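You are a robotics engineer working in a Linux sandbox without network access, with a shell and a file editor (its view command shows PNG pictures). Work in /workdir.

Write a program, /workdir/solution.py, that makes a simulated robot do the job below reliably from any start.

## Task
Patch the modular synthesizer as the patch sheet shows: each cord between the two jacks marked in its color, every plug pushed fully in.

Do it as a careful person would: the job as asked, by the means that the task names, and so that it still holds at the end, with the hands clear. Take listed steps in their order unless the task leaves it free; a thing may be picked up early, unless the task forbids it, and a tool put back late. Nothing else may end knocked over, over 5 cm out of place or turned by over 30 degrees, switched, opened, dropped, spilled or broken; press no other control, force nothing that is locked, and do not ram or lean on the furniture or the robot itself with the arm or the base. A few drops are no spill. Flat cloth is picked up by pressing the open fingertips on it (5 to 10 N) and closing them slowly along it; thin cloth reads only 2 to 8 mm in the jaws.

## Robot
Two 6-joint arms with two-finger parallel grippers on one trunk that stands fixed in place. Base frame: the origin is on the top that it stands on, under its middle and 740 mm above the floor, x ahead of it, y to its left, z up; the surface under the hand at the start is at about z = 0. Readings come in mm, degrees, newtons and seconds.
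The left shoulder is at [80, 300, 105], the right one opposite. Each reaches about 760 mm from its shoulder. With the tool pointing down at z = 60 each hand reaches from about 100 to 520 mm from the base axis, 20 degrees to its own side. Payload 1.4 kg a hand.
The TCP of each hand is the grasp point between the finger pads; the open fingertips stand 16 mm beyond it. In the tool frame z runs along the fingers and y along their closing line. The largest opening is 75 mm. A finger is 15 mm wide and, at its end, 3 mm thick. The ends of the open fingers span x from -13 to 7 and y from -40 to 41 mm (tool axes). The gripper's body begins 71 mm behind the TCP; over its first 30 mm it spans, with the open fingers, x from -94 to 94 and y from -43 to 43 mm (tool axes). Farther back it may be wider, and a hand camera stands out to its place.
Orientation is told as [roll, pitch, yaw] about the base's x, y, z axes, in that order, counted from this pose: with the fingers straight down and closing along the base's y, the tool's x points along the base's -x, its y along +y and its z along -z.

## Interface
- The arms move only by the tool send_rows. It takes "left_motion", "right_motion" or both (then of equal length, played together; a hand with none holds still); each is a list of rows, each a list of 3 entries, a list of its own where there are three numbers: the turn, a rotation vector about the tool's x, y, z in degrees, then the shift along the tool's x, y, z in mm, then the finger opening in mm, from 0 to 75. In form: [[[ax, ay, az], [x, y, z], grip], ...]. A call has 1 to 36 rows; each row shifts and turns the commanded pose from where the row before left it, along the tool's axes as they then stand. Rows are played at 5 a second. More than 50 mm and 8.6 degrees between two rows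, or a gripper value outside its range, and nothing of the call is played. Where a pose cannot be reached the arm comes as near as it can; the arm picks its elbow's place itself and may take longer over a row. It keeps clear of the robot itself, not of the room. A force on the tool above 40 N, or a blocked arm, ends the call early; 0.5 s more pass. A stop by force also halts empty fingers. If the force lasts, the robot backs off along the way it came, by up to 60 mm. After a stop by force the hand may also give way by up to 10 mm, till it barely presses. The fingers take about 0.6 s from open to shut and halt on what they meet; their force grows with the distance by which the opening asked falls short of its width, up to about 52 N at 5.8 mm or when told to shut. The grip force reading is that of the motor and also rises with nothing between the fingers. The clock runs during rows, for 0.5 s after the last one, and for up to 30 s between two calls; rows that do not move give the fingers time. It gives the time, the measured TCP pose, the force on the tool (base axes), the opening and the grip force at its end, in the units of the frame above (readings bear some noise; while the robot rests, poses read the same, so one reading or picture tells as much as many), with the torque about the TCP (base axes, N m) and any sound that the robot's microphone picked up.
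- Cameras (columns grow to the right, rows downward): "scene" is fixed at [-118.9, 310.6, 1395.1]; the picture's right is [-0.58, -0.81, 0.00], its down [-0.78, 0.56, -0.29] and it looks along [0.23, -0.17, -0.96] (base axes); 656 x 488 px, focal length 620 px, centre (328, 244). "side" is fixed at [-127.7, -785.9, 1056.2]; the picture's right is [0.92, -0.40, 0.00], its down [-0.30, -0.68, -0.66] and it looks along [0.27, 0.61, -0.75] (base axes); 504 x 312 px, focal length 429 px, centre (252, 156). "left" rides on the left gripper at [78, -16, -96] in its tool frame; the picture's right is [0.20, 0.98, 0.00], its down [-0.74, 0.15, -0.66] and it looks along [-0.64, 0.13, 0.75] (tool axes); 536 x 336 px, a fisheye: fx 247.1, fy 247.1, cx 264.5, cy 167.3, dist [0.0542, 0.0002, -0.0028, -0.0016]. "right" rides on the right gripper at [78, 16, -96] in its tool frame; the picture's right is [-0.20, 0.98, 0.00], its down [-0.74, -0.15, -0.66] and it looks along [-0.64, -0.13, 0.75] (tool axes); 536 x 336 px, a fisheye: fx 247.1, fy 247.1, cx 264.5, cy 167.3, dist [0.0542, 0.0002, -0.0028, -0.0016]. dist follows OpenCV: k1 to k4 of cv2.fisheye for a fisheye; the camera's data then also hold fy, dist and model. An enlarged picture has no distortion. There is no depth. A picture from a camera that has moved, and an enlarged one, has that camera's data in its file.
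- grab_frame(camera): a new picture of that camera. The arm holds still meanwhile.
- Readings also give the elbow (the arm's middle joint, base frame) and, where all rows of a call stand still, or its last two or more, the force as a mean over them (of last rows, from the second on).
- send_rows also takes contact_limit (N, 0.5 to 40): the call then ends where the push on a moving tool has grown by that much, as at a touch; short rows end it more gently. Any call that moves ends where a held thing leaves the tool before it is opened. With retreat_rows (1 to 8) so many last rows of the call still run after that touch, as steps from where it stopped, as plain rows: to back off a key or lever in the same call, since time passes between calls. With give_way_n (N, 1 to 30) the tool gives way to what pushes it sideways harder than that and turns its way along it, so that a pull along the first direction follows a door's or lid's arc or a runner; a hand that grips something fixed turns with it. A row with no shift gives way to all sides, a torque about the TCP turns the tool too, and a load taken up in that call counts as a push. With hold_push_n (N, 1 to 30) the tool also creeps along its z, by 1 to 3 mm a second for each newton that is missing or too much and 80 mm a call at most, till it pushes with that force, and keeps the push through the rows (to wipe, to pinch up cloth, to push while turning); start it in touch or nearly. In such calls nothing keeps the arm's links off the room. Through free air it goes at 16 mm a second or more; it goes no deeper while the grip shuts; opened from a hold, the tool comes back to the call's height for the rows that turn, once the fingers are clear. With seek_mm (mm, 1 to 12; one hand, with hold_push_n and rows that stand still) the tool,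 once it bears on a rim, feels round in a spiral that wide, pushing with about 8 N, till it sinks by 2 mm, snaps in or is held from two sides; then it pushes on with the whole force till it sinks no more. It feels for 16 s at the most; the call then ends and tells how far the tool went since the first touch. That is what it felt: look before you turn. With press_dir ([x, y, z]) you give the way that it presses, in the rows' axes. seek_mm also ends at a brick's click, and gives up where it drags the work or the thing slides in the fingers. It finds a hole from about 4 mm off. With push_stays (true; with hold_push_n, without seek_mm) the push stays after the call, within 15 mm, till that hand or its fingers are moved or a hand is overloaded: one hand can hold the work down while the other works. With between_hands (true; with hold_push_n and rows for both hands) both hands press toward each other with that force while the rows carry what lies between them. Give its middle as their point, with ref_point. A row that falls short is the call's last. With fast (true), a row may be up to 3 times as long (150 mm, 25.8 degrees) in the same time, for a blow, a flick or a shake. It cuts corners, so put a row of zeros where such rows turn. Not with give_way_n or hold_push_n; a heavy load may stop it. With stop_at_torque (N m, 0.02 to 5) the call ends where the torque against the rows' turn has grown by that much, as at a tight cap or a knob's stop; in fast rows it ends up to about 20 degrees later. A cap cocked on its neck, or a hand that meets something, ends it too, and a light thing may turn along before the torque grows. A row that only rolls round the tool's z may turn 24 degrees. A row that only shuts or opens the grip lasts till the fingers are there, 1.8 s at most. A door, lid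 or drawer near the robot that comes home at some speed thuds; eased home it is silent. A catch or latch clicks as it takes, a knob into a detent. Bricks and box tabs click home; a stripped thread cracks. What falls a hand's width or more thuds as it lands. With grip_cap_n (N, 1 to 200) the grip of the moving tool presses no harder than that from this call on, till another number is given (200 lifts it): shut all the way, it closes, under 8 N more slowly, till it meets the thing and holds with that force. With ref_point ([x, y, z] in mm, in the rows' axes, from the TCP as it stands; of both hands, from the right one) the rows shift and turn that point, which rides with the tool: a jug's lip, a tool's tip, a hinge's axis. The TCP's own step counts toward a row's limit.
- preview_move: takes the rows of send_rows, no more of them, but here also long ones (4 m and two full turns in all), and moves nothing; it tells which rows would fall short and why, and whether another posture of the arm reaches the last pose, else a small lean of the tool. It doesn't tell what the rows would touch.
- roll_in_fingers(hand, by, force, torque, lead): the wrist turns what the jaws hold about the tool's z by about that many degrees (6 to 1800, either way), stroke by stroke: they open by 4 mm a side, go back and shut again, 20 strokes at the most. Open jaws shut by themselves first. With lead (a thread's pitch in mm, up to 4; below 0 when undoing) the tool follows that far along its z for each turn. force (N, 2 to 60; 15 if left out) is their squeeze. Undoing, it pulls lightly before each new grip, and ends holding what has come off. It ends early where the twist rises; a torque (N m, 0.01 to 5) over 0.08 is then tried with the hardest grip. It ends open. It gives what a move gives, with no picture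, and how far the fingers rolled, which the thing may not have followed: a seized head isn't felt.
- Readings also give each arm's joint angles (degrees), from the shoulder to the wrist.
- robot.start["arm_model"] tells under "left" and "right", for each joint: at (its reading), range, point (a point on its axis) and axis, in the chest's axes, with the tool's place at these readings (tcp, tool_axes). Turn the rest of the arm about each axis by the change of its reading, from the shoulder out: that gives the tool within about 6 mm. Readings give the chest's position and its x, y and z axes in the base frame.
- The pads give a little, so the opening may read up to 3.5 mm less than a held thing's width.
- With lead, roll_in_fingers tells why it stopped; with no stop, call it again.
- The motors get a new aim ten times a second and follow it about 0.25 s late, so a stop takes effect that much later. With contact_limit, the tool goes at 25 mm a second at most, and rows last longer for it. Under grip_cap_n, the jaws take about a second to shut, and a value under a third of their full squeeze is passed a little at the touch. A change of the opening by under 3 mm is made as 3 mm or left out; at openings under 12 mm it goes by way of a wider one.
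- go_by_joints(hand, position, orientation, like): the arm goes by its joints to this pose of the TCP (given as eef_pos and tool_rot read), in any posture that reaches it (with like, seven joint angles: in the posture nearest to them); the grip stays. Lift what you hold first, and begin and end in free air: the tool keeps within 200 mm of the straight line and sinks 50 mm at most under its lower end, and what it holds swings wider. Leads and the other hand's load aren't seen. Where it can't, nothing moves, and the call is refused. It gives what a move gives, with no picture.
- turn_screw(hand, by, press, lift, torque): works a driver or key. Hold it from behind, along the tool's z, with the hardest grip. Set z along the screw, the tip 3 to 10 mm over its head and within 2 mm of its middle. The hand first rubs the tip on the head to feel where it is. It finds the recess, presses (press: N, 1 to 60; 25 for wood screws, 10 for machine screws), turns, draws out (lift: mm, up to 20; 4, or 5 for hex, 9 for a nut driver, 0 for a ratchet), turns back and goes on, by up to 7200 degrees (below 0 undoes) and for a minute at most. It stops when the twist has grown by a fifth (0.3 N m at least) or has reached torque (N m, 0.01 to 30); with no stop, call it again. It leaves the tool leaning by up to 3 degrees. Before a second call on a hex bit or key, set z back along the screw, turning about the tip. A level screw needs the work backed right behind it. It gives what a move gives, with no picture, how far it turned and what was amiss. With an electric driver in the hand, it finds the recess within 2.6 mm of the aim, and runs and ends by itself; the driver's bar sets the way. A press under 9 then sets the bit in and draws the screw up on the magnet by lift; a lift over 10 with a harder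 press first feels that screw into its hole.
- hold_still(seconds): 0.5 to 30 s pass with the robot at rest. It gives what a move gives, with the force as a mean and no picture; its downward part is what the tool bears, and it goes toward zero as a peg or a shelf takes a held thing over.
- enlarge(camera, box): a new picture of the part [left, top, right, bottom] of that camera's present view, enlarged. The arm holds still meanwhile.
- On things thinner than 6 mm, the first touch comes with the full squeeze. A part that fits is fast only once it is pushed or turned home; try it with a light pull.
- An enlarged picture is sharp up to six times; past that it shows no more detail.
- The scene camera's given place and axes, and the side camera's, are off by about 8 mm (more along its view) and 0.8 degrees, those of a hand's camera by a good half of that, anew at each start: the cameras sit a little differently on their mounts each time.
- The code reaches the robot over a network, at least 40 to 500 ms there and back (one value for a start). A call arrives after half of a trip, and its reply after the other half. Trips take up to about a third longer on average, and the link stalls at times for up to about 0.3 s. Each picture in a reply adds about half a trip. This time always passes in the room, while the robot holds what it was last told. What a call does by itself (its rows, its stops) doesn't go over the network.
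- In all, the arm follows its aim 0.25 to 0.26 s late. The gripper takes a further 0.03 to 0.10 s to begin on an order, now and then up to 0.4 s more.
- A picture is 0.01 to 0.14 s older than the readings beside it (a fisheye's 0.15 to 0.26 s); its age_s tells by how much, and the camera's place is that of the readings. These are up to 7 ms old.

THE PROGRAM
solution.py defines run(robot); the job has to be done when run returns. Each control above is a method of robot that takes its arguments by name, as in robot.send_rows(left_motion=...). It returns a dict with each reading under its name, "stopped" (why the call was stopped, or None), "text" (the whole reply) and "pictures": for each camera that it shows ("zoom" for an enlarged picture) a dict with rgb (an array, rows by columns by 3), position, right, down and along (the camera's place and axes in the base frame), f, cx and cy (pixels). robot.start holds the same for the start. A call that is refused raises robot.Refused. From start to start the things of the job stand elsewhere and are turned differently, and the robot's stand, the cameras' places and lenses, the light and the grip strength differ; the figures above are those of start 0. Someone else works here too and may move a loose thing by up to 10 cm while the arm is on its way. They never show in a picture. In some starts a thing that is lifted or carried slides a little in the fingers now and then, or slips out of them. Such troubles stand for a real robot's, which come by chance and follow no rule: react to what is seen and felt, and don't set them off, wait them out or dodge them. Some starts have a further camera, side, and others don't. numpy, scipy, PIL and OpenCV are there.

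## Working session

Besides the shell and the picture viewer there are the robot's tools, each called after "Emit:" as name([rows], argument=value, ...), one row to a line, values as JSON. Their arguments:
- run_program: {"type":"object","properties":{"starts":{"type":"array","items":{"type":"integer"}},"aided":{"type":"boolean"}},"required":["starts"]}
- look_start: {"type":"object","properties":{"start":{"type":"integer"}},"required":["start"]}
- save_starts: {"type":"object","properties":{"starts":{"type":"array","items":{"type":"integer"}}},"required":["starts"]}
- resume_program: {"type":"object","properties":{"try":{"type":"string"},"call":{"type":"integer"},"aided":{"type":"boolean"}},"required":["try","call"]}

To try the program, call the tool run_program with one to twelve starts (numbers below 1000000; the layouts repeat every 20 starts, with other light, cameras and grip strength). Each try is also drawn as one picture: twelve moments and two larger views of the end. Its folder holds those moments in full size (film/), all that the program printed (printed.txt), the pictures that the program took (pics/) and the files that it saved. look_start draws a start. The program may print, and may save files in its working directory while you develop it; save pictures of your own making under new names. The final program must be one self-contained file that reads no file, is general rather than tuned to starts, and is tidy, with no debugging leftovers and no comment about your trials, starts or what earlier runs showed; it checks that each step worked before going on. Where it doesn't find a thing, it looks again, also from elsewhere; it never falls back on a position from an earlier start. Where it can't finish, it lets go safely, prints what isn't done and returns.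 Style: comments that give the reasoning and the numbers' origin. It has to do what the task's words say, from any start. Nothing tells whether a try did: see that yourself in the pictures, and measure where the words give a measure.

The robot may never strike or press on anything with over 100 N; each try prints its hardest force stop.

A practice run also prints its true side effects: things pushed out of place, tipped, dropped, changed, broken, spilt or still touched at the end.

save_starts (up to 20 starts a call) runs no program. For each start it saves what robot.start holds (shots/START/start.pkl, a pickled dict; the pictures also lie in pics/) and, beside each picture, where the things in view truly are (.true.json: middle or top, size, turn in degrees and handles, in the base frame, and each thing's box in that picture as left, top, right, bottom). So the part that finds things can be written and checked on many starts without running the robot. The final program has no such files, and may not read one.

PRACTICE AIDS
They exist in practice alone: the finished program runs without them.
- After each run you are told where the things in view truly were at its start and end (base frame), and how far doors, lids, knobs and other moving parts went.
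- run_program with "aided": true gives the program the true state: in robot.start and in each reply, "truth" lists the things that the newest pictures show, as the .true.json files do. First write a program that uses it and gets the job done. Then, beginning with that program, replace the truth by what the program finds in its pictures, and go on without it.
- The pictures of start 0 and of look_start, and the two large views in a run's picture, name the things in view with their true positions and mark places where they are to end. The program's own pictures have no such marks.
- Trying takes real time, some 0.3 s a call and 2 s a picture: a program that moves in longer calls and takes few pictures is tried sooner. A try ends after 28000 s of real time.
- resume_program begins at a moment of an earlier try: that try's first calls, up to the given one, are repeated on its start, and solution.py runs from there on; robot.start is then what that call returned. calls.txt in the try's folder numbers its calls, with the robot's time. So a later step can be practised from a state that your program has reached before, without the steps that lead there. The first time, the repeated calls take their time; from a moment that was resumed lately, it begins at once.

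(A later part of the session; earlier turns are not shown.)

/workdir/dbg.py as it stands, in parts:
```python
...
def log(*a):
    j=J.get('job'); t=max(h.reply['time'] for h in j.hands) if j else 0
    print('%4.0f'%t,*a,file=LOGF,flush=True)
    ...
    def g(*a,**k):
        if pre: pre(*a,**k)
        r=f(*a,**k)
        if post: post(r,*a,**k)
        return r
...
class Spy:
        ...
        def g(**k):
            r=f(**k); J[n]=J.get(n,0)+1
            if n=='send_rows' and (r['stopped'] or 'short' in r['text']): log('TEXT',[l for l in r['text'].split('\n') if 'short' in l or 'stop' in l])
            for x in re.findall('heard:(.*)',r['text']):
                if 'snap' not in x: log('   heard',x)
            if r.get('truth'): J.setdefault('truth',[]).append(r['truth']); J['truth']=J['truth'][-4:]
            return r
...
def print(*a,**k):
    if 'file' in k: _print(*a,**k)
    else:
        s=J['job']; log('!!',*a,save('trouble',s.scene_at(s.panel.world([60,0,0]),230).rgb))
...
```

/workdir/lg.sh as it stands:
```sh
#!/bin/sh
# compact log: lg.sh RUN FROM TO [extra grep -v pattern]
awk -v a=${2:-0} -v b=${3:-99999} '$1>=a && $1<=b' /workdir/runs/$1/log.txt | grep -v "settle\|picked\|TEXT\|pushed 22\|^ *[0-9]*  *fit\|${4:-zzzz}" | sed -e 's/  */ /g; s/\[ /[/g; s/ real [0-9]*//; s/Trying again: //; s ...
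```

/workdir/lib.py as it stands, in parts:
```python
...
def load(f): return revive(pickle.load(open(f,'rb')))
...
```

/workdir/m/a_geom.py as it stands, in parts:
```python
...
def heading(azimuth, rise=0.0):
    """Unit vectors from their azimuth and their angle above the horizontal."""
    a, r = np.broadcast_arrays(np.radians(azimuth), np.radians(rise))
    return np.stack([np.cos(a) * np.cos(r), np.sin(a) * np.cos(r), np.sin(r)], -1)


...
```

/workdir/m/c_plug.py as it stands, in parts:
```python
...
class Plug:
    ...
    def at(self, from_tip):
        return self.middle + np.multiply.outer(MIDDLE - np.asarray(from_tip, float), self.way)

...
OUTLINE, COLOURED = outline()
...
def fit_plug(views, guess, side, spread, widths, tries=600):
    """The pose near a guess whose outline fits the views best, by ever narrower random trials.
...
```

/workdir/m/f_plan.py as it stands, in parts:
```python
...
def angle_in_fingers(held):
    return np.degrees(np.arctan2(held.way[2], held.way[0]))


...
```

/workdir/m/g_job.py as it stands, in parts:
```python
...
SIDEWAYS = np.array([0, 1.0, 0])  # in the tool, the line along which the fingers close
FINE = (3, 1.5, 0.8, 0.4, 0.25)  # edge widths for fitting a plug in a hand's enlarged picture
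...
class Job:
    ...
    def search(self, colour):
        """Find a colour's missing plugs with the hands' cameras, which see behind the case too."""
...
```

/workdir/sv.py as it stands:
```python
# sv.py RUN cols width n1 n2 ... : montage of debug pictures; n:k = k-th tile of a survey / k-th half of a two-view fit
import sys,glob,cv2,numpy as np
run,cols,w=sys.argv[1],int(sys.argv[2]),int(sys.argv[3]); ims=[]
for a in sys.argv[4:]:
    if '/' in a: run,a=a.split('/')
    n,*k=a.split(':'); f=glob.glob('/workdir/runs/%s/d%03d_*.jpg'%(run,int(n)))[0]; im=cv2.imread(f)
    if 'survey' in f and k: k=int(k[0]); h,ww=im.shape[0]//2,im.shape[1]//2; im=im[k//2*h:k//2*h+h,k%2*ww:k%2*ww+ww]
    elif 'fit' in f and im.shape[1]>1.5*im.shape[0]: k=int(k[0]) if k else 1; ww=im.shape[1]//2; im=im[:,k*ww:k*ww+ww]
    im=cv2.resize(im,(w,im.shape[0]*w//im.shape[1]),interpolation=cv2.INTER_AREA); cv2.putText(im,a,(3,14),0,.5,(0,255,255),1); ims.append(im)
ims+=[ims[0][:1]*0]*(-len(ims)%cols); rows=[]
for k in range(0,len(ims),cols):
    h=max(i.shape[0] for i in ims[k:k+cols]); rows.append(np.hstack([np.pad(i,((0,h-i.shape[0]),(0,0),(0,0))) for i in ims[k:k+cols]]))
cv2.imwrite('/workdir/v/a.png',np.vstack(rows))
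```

```bash
cd /workdir; sh lg.sh 023_start66 | cut -c1-700
```

```text
 | cal [6, 6] [233.8 78.2 61 ]
98 SURVEY 1 12/12 r[10 -345 -44] az182 r-2 z10 r[10 -305 -45] az184 r-5 z10 | pick r | held 4 [-6 9] -1,1 a32 s0.26 a30 | 1.5>26 | 2.2>20 | 2.3>6 | 1.6>-1 | held 5 [-11 16] -0,2 a65 s0.29 a32 T[0]/3 | enter 15 | back 1.0 6 | p14 n2 5.2 | back 0.0 7 | p14 n2 5.3 | back 0.0 8 | p14 n2 5.0 | back 0.0 9 | p14 n2 5.1 | back 0.0 10 | p14 n2 22.0 | back -0.25 11 | in az 180
238 SURVEY 12 11/11 r[119 -285 -45] az256 r-5 z9 | pick r | held 15 [-2 8] 0,0 a-6 s0.25 a-5 | 1.5>44 | 2.2>42 | 2.9>39 | 3.6>37 | 4.3>34 | 5.0>28 | 5.1>12 | 4.4>-3 | held 16 [-10 19] -0,0 a56 s0.26 a-6 T[3]/10 | 1.5>-2 | held 17 [-11 22] -1,1 a62 s0.26 a56 T[3]/5 | enter 10 | back -0.5 18 | p14 n2 20.3 | in az 220 | p33.5 n4 33.4 snap | back -0.25 19 | SEATED 10
410 SURVEY 20 10/10 | reach 15 | back 12.0 21 | took l [-2 6] -1,-0 a67 s0.00 az 183 | enter 0 | no bearings | back -0.5 22 | p14 n2 15.3 | in az 230 | p33.5 n4 30.1 snap | no bearings | back 0.0 23 | SEATED 0
490 SURVEY 24 10/10 y[10 224 -45] az178 r-3 z10 y[11 264 -45] az178 r-6 z9 | pick l | held 27 [-5 10] 0,0 a26 s0.27 a26 | 1.5>21 | 2.2>19 | 2.9>16 | 3.5>8 | 3.4>-0 | 3.2>-4 | held 28 [-9 14] 2,-3 a67 s0.20 a26 T[0]/1 | enter 1 | back 0.75 29 | p14 n2 16.7 | in az 179 | p33.5 n5 31.6 snap | back 0.25 30 | SEATED 1
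591 SURVEY 31 9/9 y[38 236 -45] az163 r-8 z7 | pick l | held 34 [-5 9] 1,-0 a24 s0.23 a26 | 1.5>27 | 2.2>23 | 2.7>18 | 3.1>12 | 3.3>8 | 3.8>3 | 4.1>-4 | held 35 [-6 9] 1,0 a62 s0.22 a24 T[7]/5 | enter 12 | back 1.25 36 | p14 n2 12.3 | back 0.0 37 | p14 n2 16.6 | back 10.75 38 | in az 179 | p33.5 n3 31.2 snap | back 0.0 39 | SEATED 12
723 SURVEY 40 8/8 g[10 305 -45] az178 r-5 z13 g[10 344 -45] az178 r-6 z12 | pick l | held 43 [-5 10] 1,-1 a29 s0.23 a27 | 1.5>30 | 2.2>28 | 2.9>20 | 2.7>6 | 2.0>-2 | held 44 [-7 14] 2,6 a84 s0.18 a29 T[1]/17 | enter 8 | back 2.75 45 | p14 n2 4.5 | back 0.0 46 | missed: the plug did not enter back jack 1 | held 47 [-7 8] 1,-1 a68 s0.18 a84 T[1]/2 | enter 8 | no bearings | back 0.0 48 | p14 n2 17.0 | in az 200
879 SURVEY 49 7/7 g[109 274 -45] az115 r-5 z11 | pick l | held 52 [0 11] 0,0 a-11 s0.24 a-11 | 1.5>43 | 1.7>38 | 2.1>33 | 2.5>26 | 2.5>17 | 2.1>10 | 2.1>5 | 2.4>-3 | held 53 [-4 17] -0,2 a64 s0.22 a-11 T[3]/3 | enter 15 | back -0.5 54 | p14 n2 17.2 | in az 180 | p33.5 n3 30.3 snap | back 1.0 55 | SEATED 15
992 SURVEY 56 6/6 | reach 8 | back 12.25 57 | took l [-2 7] -1,-0 a66 s0.00 az 200 | enter 4 | back 1.5 58 | p14 n2 16.5 | in az 170 | p33.5 n3 29.5 snap | back 0.0 59 | SEATED 4
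1063 SURVEY 60 6/6 o[11 -384 -45] az186 r-3 z6 o[10 -424 -45] az187 r-3 z5 | pick r | held 63 [-4 11] 1,-0 a31 s0.21 a30 | 1.5>7 | 0.8>1 | 0.8>-2 | held 64 [-10 20] -1,2 a65 s0.24 a31 T[1]/3 | enter 7 | back 0.5 65 | p14 n2 5.6 | back -1.0 66 | p14 n2 5.5 | back 0.25 67 | p14 n2 5.6 | back 0.0 68 | p14 n2 5.1 | back -0.25 69 | p14 n2 5.4 | back -0.25 70 | p14 n2 15.9 | in az 190
1208 SURVEY 71 5/5 o[107 -276 -45] az243 r-9 z7 | pick r | held 74 [-3 11] 0,0 a-1 s0.20 a-0 | 1.5>38 | 2.1>29 | 1.7>19 | 1.3>15 | 1.7>10 | 2.1>5 | 2.5>-3 | held 75 [-5 11] -0,-0 a51 s0.20 a-1 T[8]/16 | 1.5>3 | 1.1>1 | 1.8>-1 | 2.2>-1 | held 76 [-9 18] 1,1 a41 s0.18 a51 T[6]/26 | 1.5>6 | 1.0>0 | 1.3>-1 | 1.8>-1 | held 77 [-16 26] -1,1 a56 s0.24 a41 T[6]/11 | 1.5>-5 | held 78 [-19 31] -2,1 a59 s0.26 a56 T[3]/9 | enter 11 | back -0.25 79 | p14 n2 8.7 | back 0.0 80 | p14 n2 8.6 | back 0.0 81 | p14 n2 8.5 | back 0.0 82 | p14 n2 8.6 | back 0.0 83 | p14 n2 8.3 | back 0.0 84 | p14 n2 8.8 | back 0.0 85 | p14 n2 8.8 | back 0.0 86 | missed: the plug did not enter back jack 4 | !! the orange plug would
1434 SURVEY 88 5/5 o[15 -309 -45] az133 r-6 z6 | pick r | held 91 [-5 9] -1,1 a33 s0.23 a29 | 1.5>29 | 2.2>27 | 2.9>25 | 3.6>22 | 4.2>14 | 4.0>9 | 4.4>4 | 4.7>-6 | held 92 [-5 8] -1,-0 a43 s0.19 a33 T[2]/24 | 1.5>6 | 0.8>-2 | held 93 [-6 10] -1,2 a48 s0.20 a43 T[2]/19 | 1.5>5 | 0.9>-2 | held 94 [-9 13] -1,-0 a63 s0.18 a48 T[2]/3 | enter 11 | back 0.75 95 | p14 n2 19.4 | in az 190 | p33.5 n3 30.4 snap | back 1.0 96 | SEATED 11
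1581 SURVEY 97 4/4 | reach 7 | back None 98 | took r [-1 7] 0,-1 a66 s0.00 az 178 | enter 5 | back 9.5 99 | missed: the plug has slid in the fingers | held 100 [-13 9] -0,0 a57 s0.25 a66 T[7]/10 | enter 5 | back None 101 | p14 n2 14.1 | back None 102 | p14 n2 17.9 | back 19.25 103 | in az 210 | p33.5 n6 23.6 | back 8.5 104 | !! the plug is not home in front jack 6 105
1729 SURVEY 106 4/4 | reach 5 | back 9.5 107 | took l [-4 8] -1,1 a67 s0.00 az 160 | enter 5 | back -1.0 108 | p14 n2 15.2 | in az 160 | p33.5 n6 19.2 | back 12.0 109 | !! the plug is not home in front jack 6 110
1810 SURVEY 111 4/4 | reach 5 | back 12.25 112 | p33.5 n4 30.0 snap | back 0.0 113 | SEATED 5
1856 SURVEY 114 4/4 b[10 424 -45] az179 r-2 z11 b[10 384 -45] az178 r-4 z11 | pick l | held 117 [-4 10] 1,-0 a28 s0.24 a27 | 1.5>22 | 0.9>17 | 1.2>12 | 1.5>7 | 1.9>-1 | 1.9>-2 | held 118 [-6 12] 0,-2 a70 s0.19 a28 T[3]/3 | enter 2 | back 0.0 119 | p14 n2 17.4 | in az 180 | p33.5 n4 30.9 snap | back 0.25 120 | SEATED 2
1961 SURVEY 121 3/3 b[78 204 -45] az185 r-6 z15 | pick l | held 124 [-2 15] -0,0 a25 s0.29 a38 | 1.5>20 | 1.3>13 | 1.2>9 | 1.7>2 | 1.7>-2 | held 125 [-10 27] 1,1 a59 s0.29 a25 T[5]/8 | enter 14 | back -2.0 126 | p14 n2 6.1 | back 0.0 127 | p14 n2 6.2 | back 0.0 128 | p14 n2 5.9 | back 0.25 129 | p14 n2 5.8 | back 0.25 130 | p14 n2 6.1 | back 0.25 131 | p14 n2 6.2 | back 0.25 132 | p14 n2 16.4 | in az 160 | p33.5 n6 19.0 | back None 133 | !! the plug is not home in back jack 7 134
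2131 SURVEY 135 2/2 | reach 14 | back 20.25 136 | took l [-2 5] 0,-0 a66 s0.00 az 180 | enter 14 | back 2.25 137 | p14 n2 8.0 | back 0.0 138 | p14 n2 8.2 | back 0.0 139 | missed: the plug did not enter back jack 7 | held 140 [-9 12] 1,0 a59 s0.28 a66 T[5]/8 | enter 14 | back 1.25 141 | p14 n2 15.7 | in az 190 | p33.5 n6 26.1 | back 12.0 142 | !! the plug is not home in back jack 7 143
2300 SURVEY 144 2/2 | reach 14 | back 12.25 145 | p33.5 n5 30.1 snap | back -0.25 146 | SEATED 14
2345 SURVEY 147 2/2 p[11 -265 -45] az181 r-2 z5 p[9 -226 -45] az177 r5 z4 | pick r | held 150 [-5 13] -1,-0 a25 s0.23 a22 | 1.5>21 | 2.2>19 | 2.9>14 | 3.4>5 | 3.0>-2 | held 151 [-10 18] -2,1 a64 s0.21 a25 T[]/3 | enter 6 | back None 152 | p14 n2 6.4 | back None 153 | p14 n2 6.4 | back None 154 | p14 n2 23.4 | back 3.25 155 | missed: the plug has given way in the fingers | held 156 [-13 19] -1,1 a63 s0.22 a64 T[]/4 | enter 6 | back None 157 | p14 n2 5.5 | back None 158 | p14 n2 5.8 | back None 159 | p14 n2 5.8 | back None 160 | p14 n2 5.8 | back None 161 | p14 n2 5.8 | back None 162 | p14 n2 16.4 | in az 201 | p33.5 n6 24.3 | back 13.25 163 | !! the plug is not home in front jack 7 164
2565 SURVEY 165 1/1 p[95 -234 -45] az210 r-10 z3 | pick r | held 168 [-1 11] -0,1 a14 s0.20 a13 | 1.5>30 | 2.1>24 | 2.3>19 | 2.6>13 | 2.8>9 | 3.3>3 | 3.4>-3 | held 169 [-8 21] -1,1 a64 s0.21 a14 T[]/3 | enter 3 | back 1.0 170 | p14 n2 20.3 | in az 191 | p33.5 n3 30.3 snap | back None 171 | SEATED 3
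2722 SURVEY 172 0/0 | reach 6 | back 13.5 173 | p33.5 n4 29.8 snap | back -0.25 174 | SEATED 6
2766 SURVEY 175 0/0 | inspect 0 | back 0.0 176 | inspect 1 | back 0.25 177 | inspect 2 | back 0.0 178 | inspect 10 | back -0.25 179 | inspect 3 | no bearings | back -0.25 180 | inspect 11 | no bearings | back 0.0 181 | inspect 4 | back -0.5 182 | inspect 12 | back None 183 | back None 184 | back None 185 | inspect 5 | back 0.5 186 | inspect 6 | back 0.25 187 | inspect 14 | back -0.25 188 | inspect 15 | back 0.25 189 | !! All cords are patched and all plugs are home 190 | END seated 12 previews 116
```

```bash
cd /workdir; python3 sv.py 023_start22 5 320 5 18 19 54 113 023_start66/16 44 75 76 92 93 94 125 151 5; grep -n "PANEL_TOP\|NUT\|nut" m/b_panel.py | head -20
```

```text
5:MAT_TOP, PANEL_TOP = 9.0, 61.0
25:        points = grid(40, 720, -700, 700, PANEL_TOP, per_mm) @ turn(yaw * UP).T
33:def nut_map(view, points, per_mm):
34:    """How much each of these points looks like the middle of a jack's bright nut."""
54:        nuts = self._nuts(views)
58:            errors = [views[k].moved(x).pixel(self.world(jacks[j])) - uv for k, j, uv in nuts]
63:        if len({j for _, j, _ in nuts}) < 13 or np.median(np.abs(fit.fun)) > 3:
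74:    def _nuts(self, views):
75:        """(view, jack, pixel) for each nut seen, numbered by the grid that fits most of them."""
79:            score = nut_map(view, self.world(points), 2)
107:        return to_box(on, [FRONT_WALL - 2, HALF_WIDTH - 14, -PANEL_TOP],
113:        case = to_box(on, [FRONT_WALL, -HALF_WIDTH, -PANEL_TOP], [BACK_WALL, HALF_WIDTH, 1])
```

View /workdir/v/a.png

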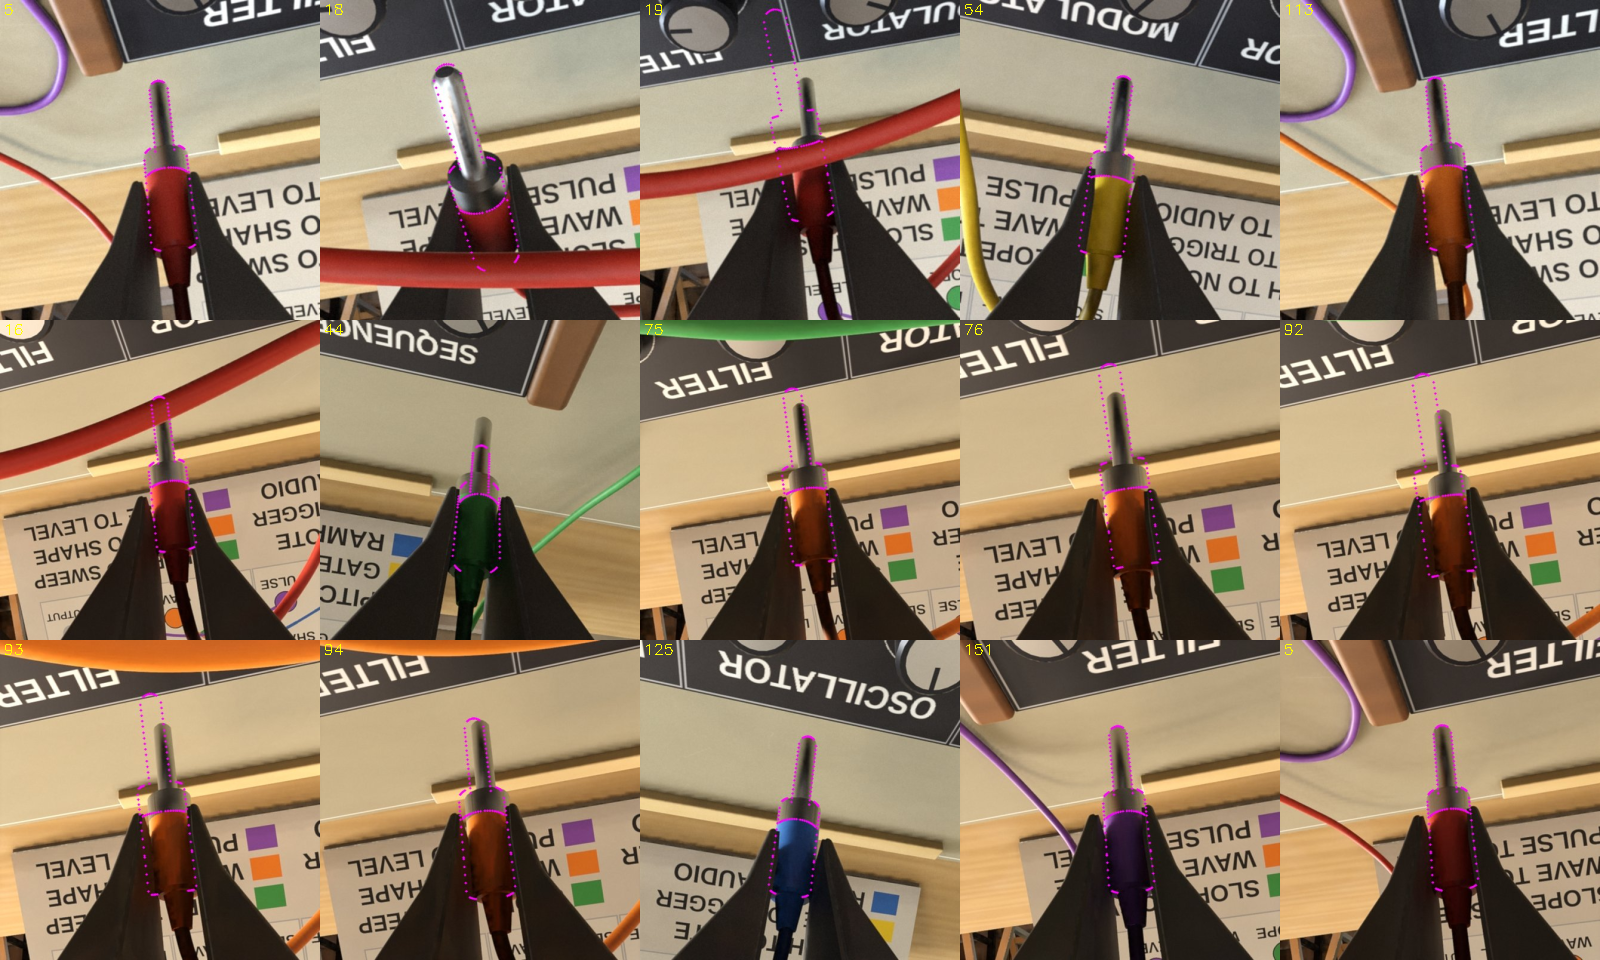

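```bash
cd /workdir; cat > t9.py <<'E'
from lib import *
import re
cases=[]
for r in ('023_start22','023_start66'):
    for l in open('runs/%s/log.txt'%r):
        m=re.search(r'held (\d+) .* a(-?\d+) s.*T\[(\d*)\]/(\d+)',l)
        if m: cases.append((r,int(m[1]),m[2],m[3]))
for r,n,a,t in cases:
    k=load('runs/%s/k%03d_held.pkl'%(r,n)); v,g,f0=k['views'],k['guess'],k['fit']
    out=[]
    t0=time.time()
    for mids,angles,sp,W in (([[-7,0,12]],(67,),[5,1,4,0.7,6],FINE[1:]),([[-7,0,12]],(56,62,68,74),[4,1,3,0.7,3],FINE[2:])):
        fs=[fit_plug(v,Plug(g.colour,np.array(m,float),heading(0,an)),SIDEWAYS,sp,W) for m in mids for an in angles]
        f=max(fs,key=lambda f:f.score)
        out.append('a%.0f m%s s%.3f'%(angle_in_fingers(f),f.middle.round().astype(int),f.score))
    print(r[-2:],n,g.colour[0],'T',t,'| a%s m%s s%.3f'%(a,f0.middle.round().astype(int),f0.score),'|',' | '.join(out),'%.1f'%(time.time()-t0))
E
python3 t9.py
```

```text
22 5 r T 1 | a64 m[-11  -1  18] s0.285 | a65 m[-10   0  18] s0.277 | a64 m[-10  -1  18] s0.277 1.7
22 18 r T 78 | a2 m[-8 -1  5] s0.276 | a77 m[-16  -2   4] s0.157 | a69 m[-17  -2   5] s0.151 1.7
22 19 r T 1 | a26 m[-2 -1  8] s0.184 | a67 m[-8 -1 11] s0.168 | a67 m[-8 -1 11] s0.170 1.7
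22 20 r T 1 | a67 m[-8 -2  6] s0.201 | a68 m[-7 -1  5] s0.202 | a68 m[-8 -1  6] s0.202 1.7
22 35 r T 4 | a62 m[-9  0 10] s0.259 | a62 m[-10   1  10] s0.254 | a62 m[-9  1 10] s0.255 1.6
22 47 y T 0 | a67 m[-6  1 16] s0.236 | a67 m[-6  0 15] s0.223 | a67 m[-6  1 16] s0.223 1.2
22 54 y T 12 | a55 m[-12   0  14] s0.252 | a55 m[-11   1  14] s0.231 | a55 m[-11   1  13] s0.230 1.2
22 60 y T 12 | a56 m[-11   1  16] s0.256 | a57 m[-11   1  15] s0.251 | a56 m[-11   1  15] s0.250 1.2
22 79 y T 5 | a61 m[-9  1 11] s0.263 | a60 m[-10   1  12] s0.259 | a60 m[-10   1  12] s0.259 1.1
22 86 g T 7 | a76 m[-6  0 11] s0.212 | a76 m[-6  0 12] s0.205 | a76 m[-6  0 12] s0.204 1.1
22 92 g T 3 | a63 m[-10   1  15] s0.211 | a62 m[-11   1  15] s0.208 | a62 m[-11   1  16] s0.209 1.2
22 113 o T 2 | a65 m[-10  -1  16] s0.254 | a66 m[-9  0 14] s0.242 | a66 m[-9  0 14] s0.241 1.2
22 121 o T 2 | a65 m[-11  -1  16] s0.252 | a65 m[-11  -1  16] s0.242 | a65 m[-11  -1  15] s0.241 1.2
22 135 b T 2 | a70 m[-7  0 12] s0.230 | a70 m[-7  0 12] s0.224 | a69 m[-8  0 13] s0.223 1.2
22 142 b T 9 | a76 m[-2  0 10] s0.233 | a76 m[-3  0 11] s0.228 | a76 m[-3  0 11] s0.227 1.4
22 149 p T  | a65 m[-10  -1  18] s0.243 | a65 m[-10  -1  19] s0.240 | a67 m[-7 -1 13] s0.227 1.4
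22 168 p T  | a67 m[-5  0 14] s0.220 | a67 m[-5  0 15] s0.222 | a67 m[-5  0 15] s0.222 1.5
22 175 p T  | a67 m[-5  0 12] s0.209 | a66 m[-6  0 12] s0.201 | a66 m[-6  0 12] s0.201 1.6
66 5 r T 0 | a65 m[-11   0  16] s0.292 | a65 m[-10   0  16] s0.280 | a65 m[-10   0  16] s0.282 1.6
66 16 r T 3 | a56 m[-10   0  19] s0.264 | a75 m[-9  0 19] s0.228 | a56 m[-9  0 19] s0.259 1.8
66 17 r T 3 | a62 m[-11  -1  22] s0.263 | a67 m[-2 -1  8] s0.195 | a66 m[-2 -1  9] s0.192 1.8
66 28 y T 0 | a67 m[-9  2 14] s0.199 | a69 m[-4  1  7] s0.187 | a68 m[-7  0 11] s0.194 1.8
66 35 y T 7 | a62 m[-6  1  9] s0.218 | a62 m[-6  1  9] s0.233 | a62 m[-6  1  9] s0.233 1.7
66 44 g T 1 | a84 m[-7  2 14] s0.184 | a68 m[-6  1 11] s0.180 | a68 m[-6  1 11] s0.179 1.7
66 47 g T 1 | a68 m[-7  1  8] s0.181 | a68 m[-7  1  8] s0.180 | a67 m[-10   0  14] s0.201 1.7
66 53 g T 3 | a64 m[-4  0 17] s0.225 | a64 m[-4  0 17] s0.224 | a64 m[-4  0 17] s0.226 1.8
66 64 o T 1 | a65 m[-10  -1  20] s0.242 | a65 m[-10  -1  20] s0.239 | a67 m[-6  1 14] s0.223 1.7
66 75 o T 8 | a51 m[-5  0 11] s0.202 | a63 m[-4  0  9] s0.199 | a63 m[-4  0  9] s0.199 1.7
66 76 o T 6 | a41 m[-9  1 18] s0.179 | a64 m[-4  0  9] s0.176 | a49 m[-4 -1 10] s0.188 1.6
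66 77 o T 6 | a56 m[-16  -1  26] s0.236 | a66 m[-3 -1  9] s0.193 | a66 m[-3 -1  9] s0.193 1.1
66 78 o T 3 | a59 m[-19  -2  31] s0.263 | a69 m[-4  0  9] s0.195 | a69 m[-4  0  8] s0.197 1.3
66 92 o T 2 | a43 m[-5 -1  8] s0.191 | a66 m[-6 -1  9] s0.185 | a64 m[-10  -1  15] s0.192 1.2
66 93 o T 2 | a48 m[-6 -1 10] s0.203 | a67 m[-7 -1 11] s0.195 | a65 m[-8 -1 12] s0.195 1.4
66 94 o T 2 | a63 m[-9 -1 13] s0.184 | a66 m[-6 -1  9] s0.187 | a66 m[-6 -1  9] s0.187 1.9
66 100 o T 7 | a57 m[-13   0   9] s0.253 | a57 m[-13   0  10] s0.246 | a57 m[-13   0  10] s0.247 1.6
66 118 b T 3 | a70 m[-6  0 12] s0.194 | a70 m[-7  0 12] s0.192 | a70 m[-7  0 12] s0.191 1.8
66 125 b T 5 | a59 m[-10   1  27] s0.285 | a62 m[-5  0 17] s0.239 | a62 m[-5  0 17] s0.239 1.7
66 140 b T 5 | a59 m[-9  1 12] s0.283 | a58 m[-9  1 13] s0.288 | a58 m[-9  1 13] s0.289 1.8
66 151 p T  | a64 m[-10  -2  18] s0.210 | a67 m[-5 -1 12] s0.190 | a65 m[-8 -1 15] s0.204 1.7
66 156 p T  | a63 m[-13  -1  19] s0.220 | a64 m[-11   0  16] s0.207 | a63 m[-11   0  16] s0.208 1.7
66 169 p T  | a64 m[-8 -1 21] s0.214 | a65 m[-6  0 17] s0.198 | a65 m[-6  0 16] s0.198 1.7
```

```bash
cd /workdir; cat > t9.py <<'E'
from lib import *
import lib,re
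DZ={'22':{5:3.75,35:.65,47:1.8,79:1.7,86:.7,92:1.45,113:2.6,121:3.2,135:-.85,142:0,149:4.9,168:-.25,175:-.45},'66':{5:5.4,17:2.2,28:-.15,47:-.6,53:-.9,64:5.4,78:7.75,94:2.55,118:-.2,125:3.5,151:5.8,156:5.2,169:3.7}}
cases=[]
for r in ('023_start22','023_start66'):
    for l in open('runs/%s/log.txt'%r):
        m=re.search(r'held (\d+) .* a(-?\d+) s.*T\[(\d*)\]/(\d+)',l)
        if m: cases.append((r,int(m[1]),m[2],m[3]))
O0,C0=OUTLINE.copy(),COLOURED.copy()
side=(O0[:,5]!=0)&(O0[:,6]==0)&np.repeat(C0,5)
def variant(name,sgn):
    O,C=O0.copy(),C0.copy()
    if name=='drop': O=O[~side]; C=C[~side[::5]]
    if name=='narrow':
        O[side,1]=np.sign(O[side,1])*6.3-sgn*0.6
    if name=='narrow2':
        O[side,1]=np.sign(O[side,1])*6.3+sgn*0.6
    lib.OUTLINE,lib.COLOURED=O,C
res={}
for r,n,a,t in cases:
    k=load('runs/%s/k%03d_held.pkl'%(r,n)); v,g,f0=k['views'],k['guess'],k['fit']
    out=[]; dz=DZ[r[-2:]].get(n)
    for name in ('drop','narrow','narrow2'):
        variant(name,np.sign(v[0].p[1]))
        fs=[fit_plug(v,Plug(g.colour,np.array([-7.,0,12]),heading(0,an)),SIDEWAYS,[5,1,3,0.7,5],FINE[1:]) for an in (58,68,78)]
        f=max(fs,key=lambda f:f.score)
        e=np.nan if dz is None else -(f.at(0)-f0.at(0))@f0.way-dz
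        res.setdefault(name,[]).append(e)
        out.append('a%.0f m%s s%.3f e%.1f'%(angle_in_fingers(f),f.middle.round().astype(int),f.score,e))
    print(r[-2:],n,g.colour[0],'T',t,'| a%s'%a,'|',' | '.join(out))
for k,e in res.items(): print(k,np.nanmean(e),np.nanstd(e))
E
python3 t9.py
```

```text
22 5 r T 1 | a64 | a65 m[-10   0  17] s0.303 e-3.1 | a66 m[-7  0 14] s0.252 e-1.0 | a65 m[-9  0 16] s0.312 e-2.5
22 18 r T 78 | a2 | a84 m[-16   0   3] s0.193 enan | a82 m[-12  -1   1] s0.163 enan | a85 m[-15   0   3] s0.197 enan
22 19 r T 1 | a26 | a66 m[-9  2 13] s0.185 enan | a67 m[-8 -1 11] s0.175 enan | a67 m[-7  0 10] s0.188 enan
22 20 r T 1 | a67 | a66 m[-10   0   8] s0.236 enan | a68 m[-7 -1  5] s0.206 enan | a66 m[-10  -1   9] s0.238 enan
22 35 r T 4 | a62 | a62 m[-10   1  10] s0.289 e-1.0 | a62 m[-9  2 10] s0.243 e-1.1 | a62 m[-10   1  11] s0.300 e-1.2
22 47 y T 0 | a67 | a68 m[-5  1 14] s0.256 e-0.3 | a68 m[-5  1 14] s0.225 e-0.4 | a68 m[-5  1 14] s0.258 e-0.8
22 54 y T 12 | a55 | a55 m[-11   1  13] s0.267 enan | a55 m[-11   1  13] s0.231 enan | a55 m[-11   1  13] s0.246 enan
22 60 y T 12 | a56 | a57 m[-11   1  15] s0.288 enan | a57 m[-11   1  15] s0.245 enan | a57 m[-11   1  15] s0.276 enan
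22 79 y T 5 | a61 | a60 m[-10   1  12] s0.286 e-2.4 | a61 m[-9  2 11] s0.246 e-1.6 | a60 m[-10   1  12] s0.299 e-2.4
22 86 g T 7 | a76 | a76 m[-6  1 11] s0.249 e-0.8 | a75 m[-7  1 12] s0.213 e-1.3 | a75 m[-7  1 12] s0.243 e-1.5
22 92 g T 3 | a63 | a64 m[-8  1 11] s0.232 e1.1 | a66 m[-5  1  8] s0.207 e2.9 | a64 m[-8  1 12] s0.219 e0.7
22 113 o T 2 | a65 | a66 m[-9  0 14] s0.265 e-1.2 | a66 m[-8  0 14] s0.224 e-0.8 | a66 m[-9  0 14] s0.274 e-1.1
22 121 o T 2 | a65 | a65 m[-11  -1  16] s0.273 e-3.2 | a65 m[-10  -1  15] s0.230 e-2.8 | a65 m[-11  -1  15] s0.275 e-2.9
22 135 b T 2 | a70 | a70 m[-7  0 11] s0.268 e0.9 | a70 m[-7  1 12] s0.229 e0.8 | a70 m[-7  1 12] s0.262 e0.7
22 142 b T 9 | a76 | a76 m[-2  0 10] s0.257 e0.1 | a76 m[-2  0 10] s0.225 e0.1 | a76 m[-3  0 11] s0.264 e-0.5
22 149 p T  | a65 | a67 m[-6  0 13] s0.249 e-1.4 | a67 m[-6 -1 12] s0.214 e-1.2 | a67 m[-7 -1 13] s0.258 e-1.6
22 168 p T  | a67 | a67 m[-5  0 14] s0.250 e0.2 | a67 m[-5  0 14] s0.215 e0.4 | a66 m[-6  0 15] s0.236 e-0.4
22 175 p T  | a67 | a66 m[-6  0 12] s0.238 e0.0 | a66 m[-6  0 13] s0.201 e-0.2 | a66 m[-6  0 13] s0.232 e-0.2
66 5 r T 0 | a65 | a65 m[-10   0  15] s0.316 e-4.8 | a65 m[-10   0  15] s0.271 e-4.9 | a65 m[-10   0  15] s0.329 e-4.8
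66 16 r T 3 | a56 | a56 m[-9 -1 19] s0.281 enan | a57 m[-9 -1 19] s0.265 enan | a56 m[-10   0  19] s0.286 enan
66 17 r T 3 | a62 | a66 m[-5  0 12] s0.272 e3.5 | a66 m[-5  0 12] s0.239 e3.4 | a66 m[-5  0 12] s0.252 e3.5
66 28 y T 0 | a67 | a67 m[-7  0 11] s0.237 e2.1 | a67 m[-7  0 12] s0.209 e2.0 | a68 m[-7  0 11] s0.222 e2.4
66 35 y T 7 | a62 | a61 m[-8  0 11] s0.253 enan | a61 m[-7  0 11] s0.231 enan | a62 m[-6  1  9] s0.247 enan
66 44 g T 1 | a84 | a68 m[-6  0 11] s0.239 enan | a68 m[-7  0 12] s0.205 enan | a67 m[-8  0 14] s0.226 enan
66 47 g T 1 | a68 | a68 m[-7  0  9] s0.246 e0.2 | a68 m[-7  0  9] s0.210 e0.2 | a67 m[-8  0 12] s0.213 e-1.6
66 53 g T 3 | a64 | a64 m[-4  0 17] s0.265 e0.9 | a64 m[-4  0 17] s0.233 e1.0 | a64 m[-4  0 17] s0.245 e0.7
66 64 o T 1 | a65 | a67 m[-6  1 14] s0.267 e-1.2 | a67 m[-8  0 16] s0.236 e-2.4 | a66 m[-9  0 18] s0.270 e-4.3
66 75 o T 8 | a51 | a62 m[-6  0 11] s0.254 enan | a62 m[-7  0 13] s0.221 enan | a62 m[-6  0 11] s0.216 enan
66 76 o T 6 | a41 | a63 m[-6  1 12] s0.261 enan | a63 m[-6  1 12] s0.236 enan | a63 m[-5  0 11] s0.198 enan
66 77 o T 6 | a56 | a63 m[-6  0 12] s0.268 enan | a63 m[-6  0 11] s0.223 enan | a63 m[-6  0 12] s0.225 enan
66 78 o T 3 | a59 | a66 m[-8  0 13] s0.261 e1.6 | a67 m[-7  0 12] s0.214 e2.1 | a69 m[-4  0  8] s0.210 e4.5
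66 92 o T 2 | a43 | a66 m[-7  1 10] s0.238 enan | a66 m[-8  1 10] s0.200 enan | a67 m[-6  0  9] s0.214 enan
66 93 o T 2 | a48 | a66 m[-7  0  9] s0.247 enan | a64 m[-11  -1  15] s0.227 enan | a67 m[-6  0  9] s0.228 enan
66 94 o T 2 | a63 | a65 m[-7  1 10] s0.238 e-0.5 | a65 m[-7  1 10] s0.192 e-0.5 | a79 m[-4  0  7] s0.187 e2.4
66 100 o T 7 | a57 | a58 m[-13   0   9] s0.281 enan | a58 m[-13  -1  10] s0.261 enan | a57 m[-13   0  10] s0.272 enan
66 118 b T 3 | a70 | a70 m[-6  0 11] s0.242 e0.7 | a70 m[-7  0 13] s0.213 e-0.1 | a69 m[-8  0 14] s0.227 e-1.3
66 125 b T 5 | a59 | a62 m[-5  0 16] s0.281 e2.5 | a63 m[-5  0 16] s0.252 e2.6 | a62 m[-5  0 17] s0.259 e2.1
66 140 b T 5 | a59 | a59 m[-9  1 12] s0.313 enan | a59 m[-9  1 12] s0.301 enan | a59 m[-8  1 11] s0.291 enan
66 151 p T  | a64 | a67 m[-5 -1 12] s0.223 e-1.9 | a67 m[-5 -1 12] s0.197 e-2.0 | a67 m[-5 -1 12] s0.201 e-2.0
66 156 p T  | a63 | a64 m[-11   0  16] s0.244 e-3.7 | a64 m[-11   0  16] s0.208 e-3.5 | a64 m[-11   0  16] s0.221 e-3.6
66 169 p T  | a64 | a66 m[-5 -1 16] s0.233 e-0.3 | a66 m[-5 -1 15] s0.200 e-0.2 | a65 m[-5  0 16] s0.205 e-0.6
drop -0.4631493803721246 1.9180610528750397
narrow -0.32533514767098465 1.9364609414395373
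narrow2 -0.63453479315784 2.2511563101172873
```

```bash
cd /workdir; python3 sv.py 023_start22 4 400 96 97 99 102 104 106 65 189 023_start66/133 143 163 190; grep -A14 "^1611" runs/023_start22/log.txt | cut -c1-150
```

```text
1611 SURVEY 95 6/6 real 1481
1611  reach 8
1626    back 11.5 96
1635    settle [0.8 0.1 0.4]
1651    settle [ 2.6 -1.9  0.7]
1668    settle [ 1.3 -0.   0. ]
1675 !! Trying again: the green plug in back jack 1 was not gripped. 97
1687 SURVEY 98 6/6 real 1576
1687  reach 8
1703    no bearings
1703    back 10.25 99
1712    settle [ 0.4 -1.1  1.2]
1729    settle [ 1.2 -0.6 -0.3]
1743    settle [ 0.2  0.5 -0.7]
1749 !! Trying again: the green plug in back jack 1 was not gripped. 100
1761 SURVEY 101 6/6 real 1660
```

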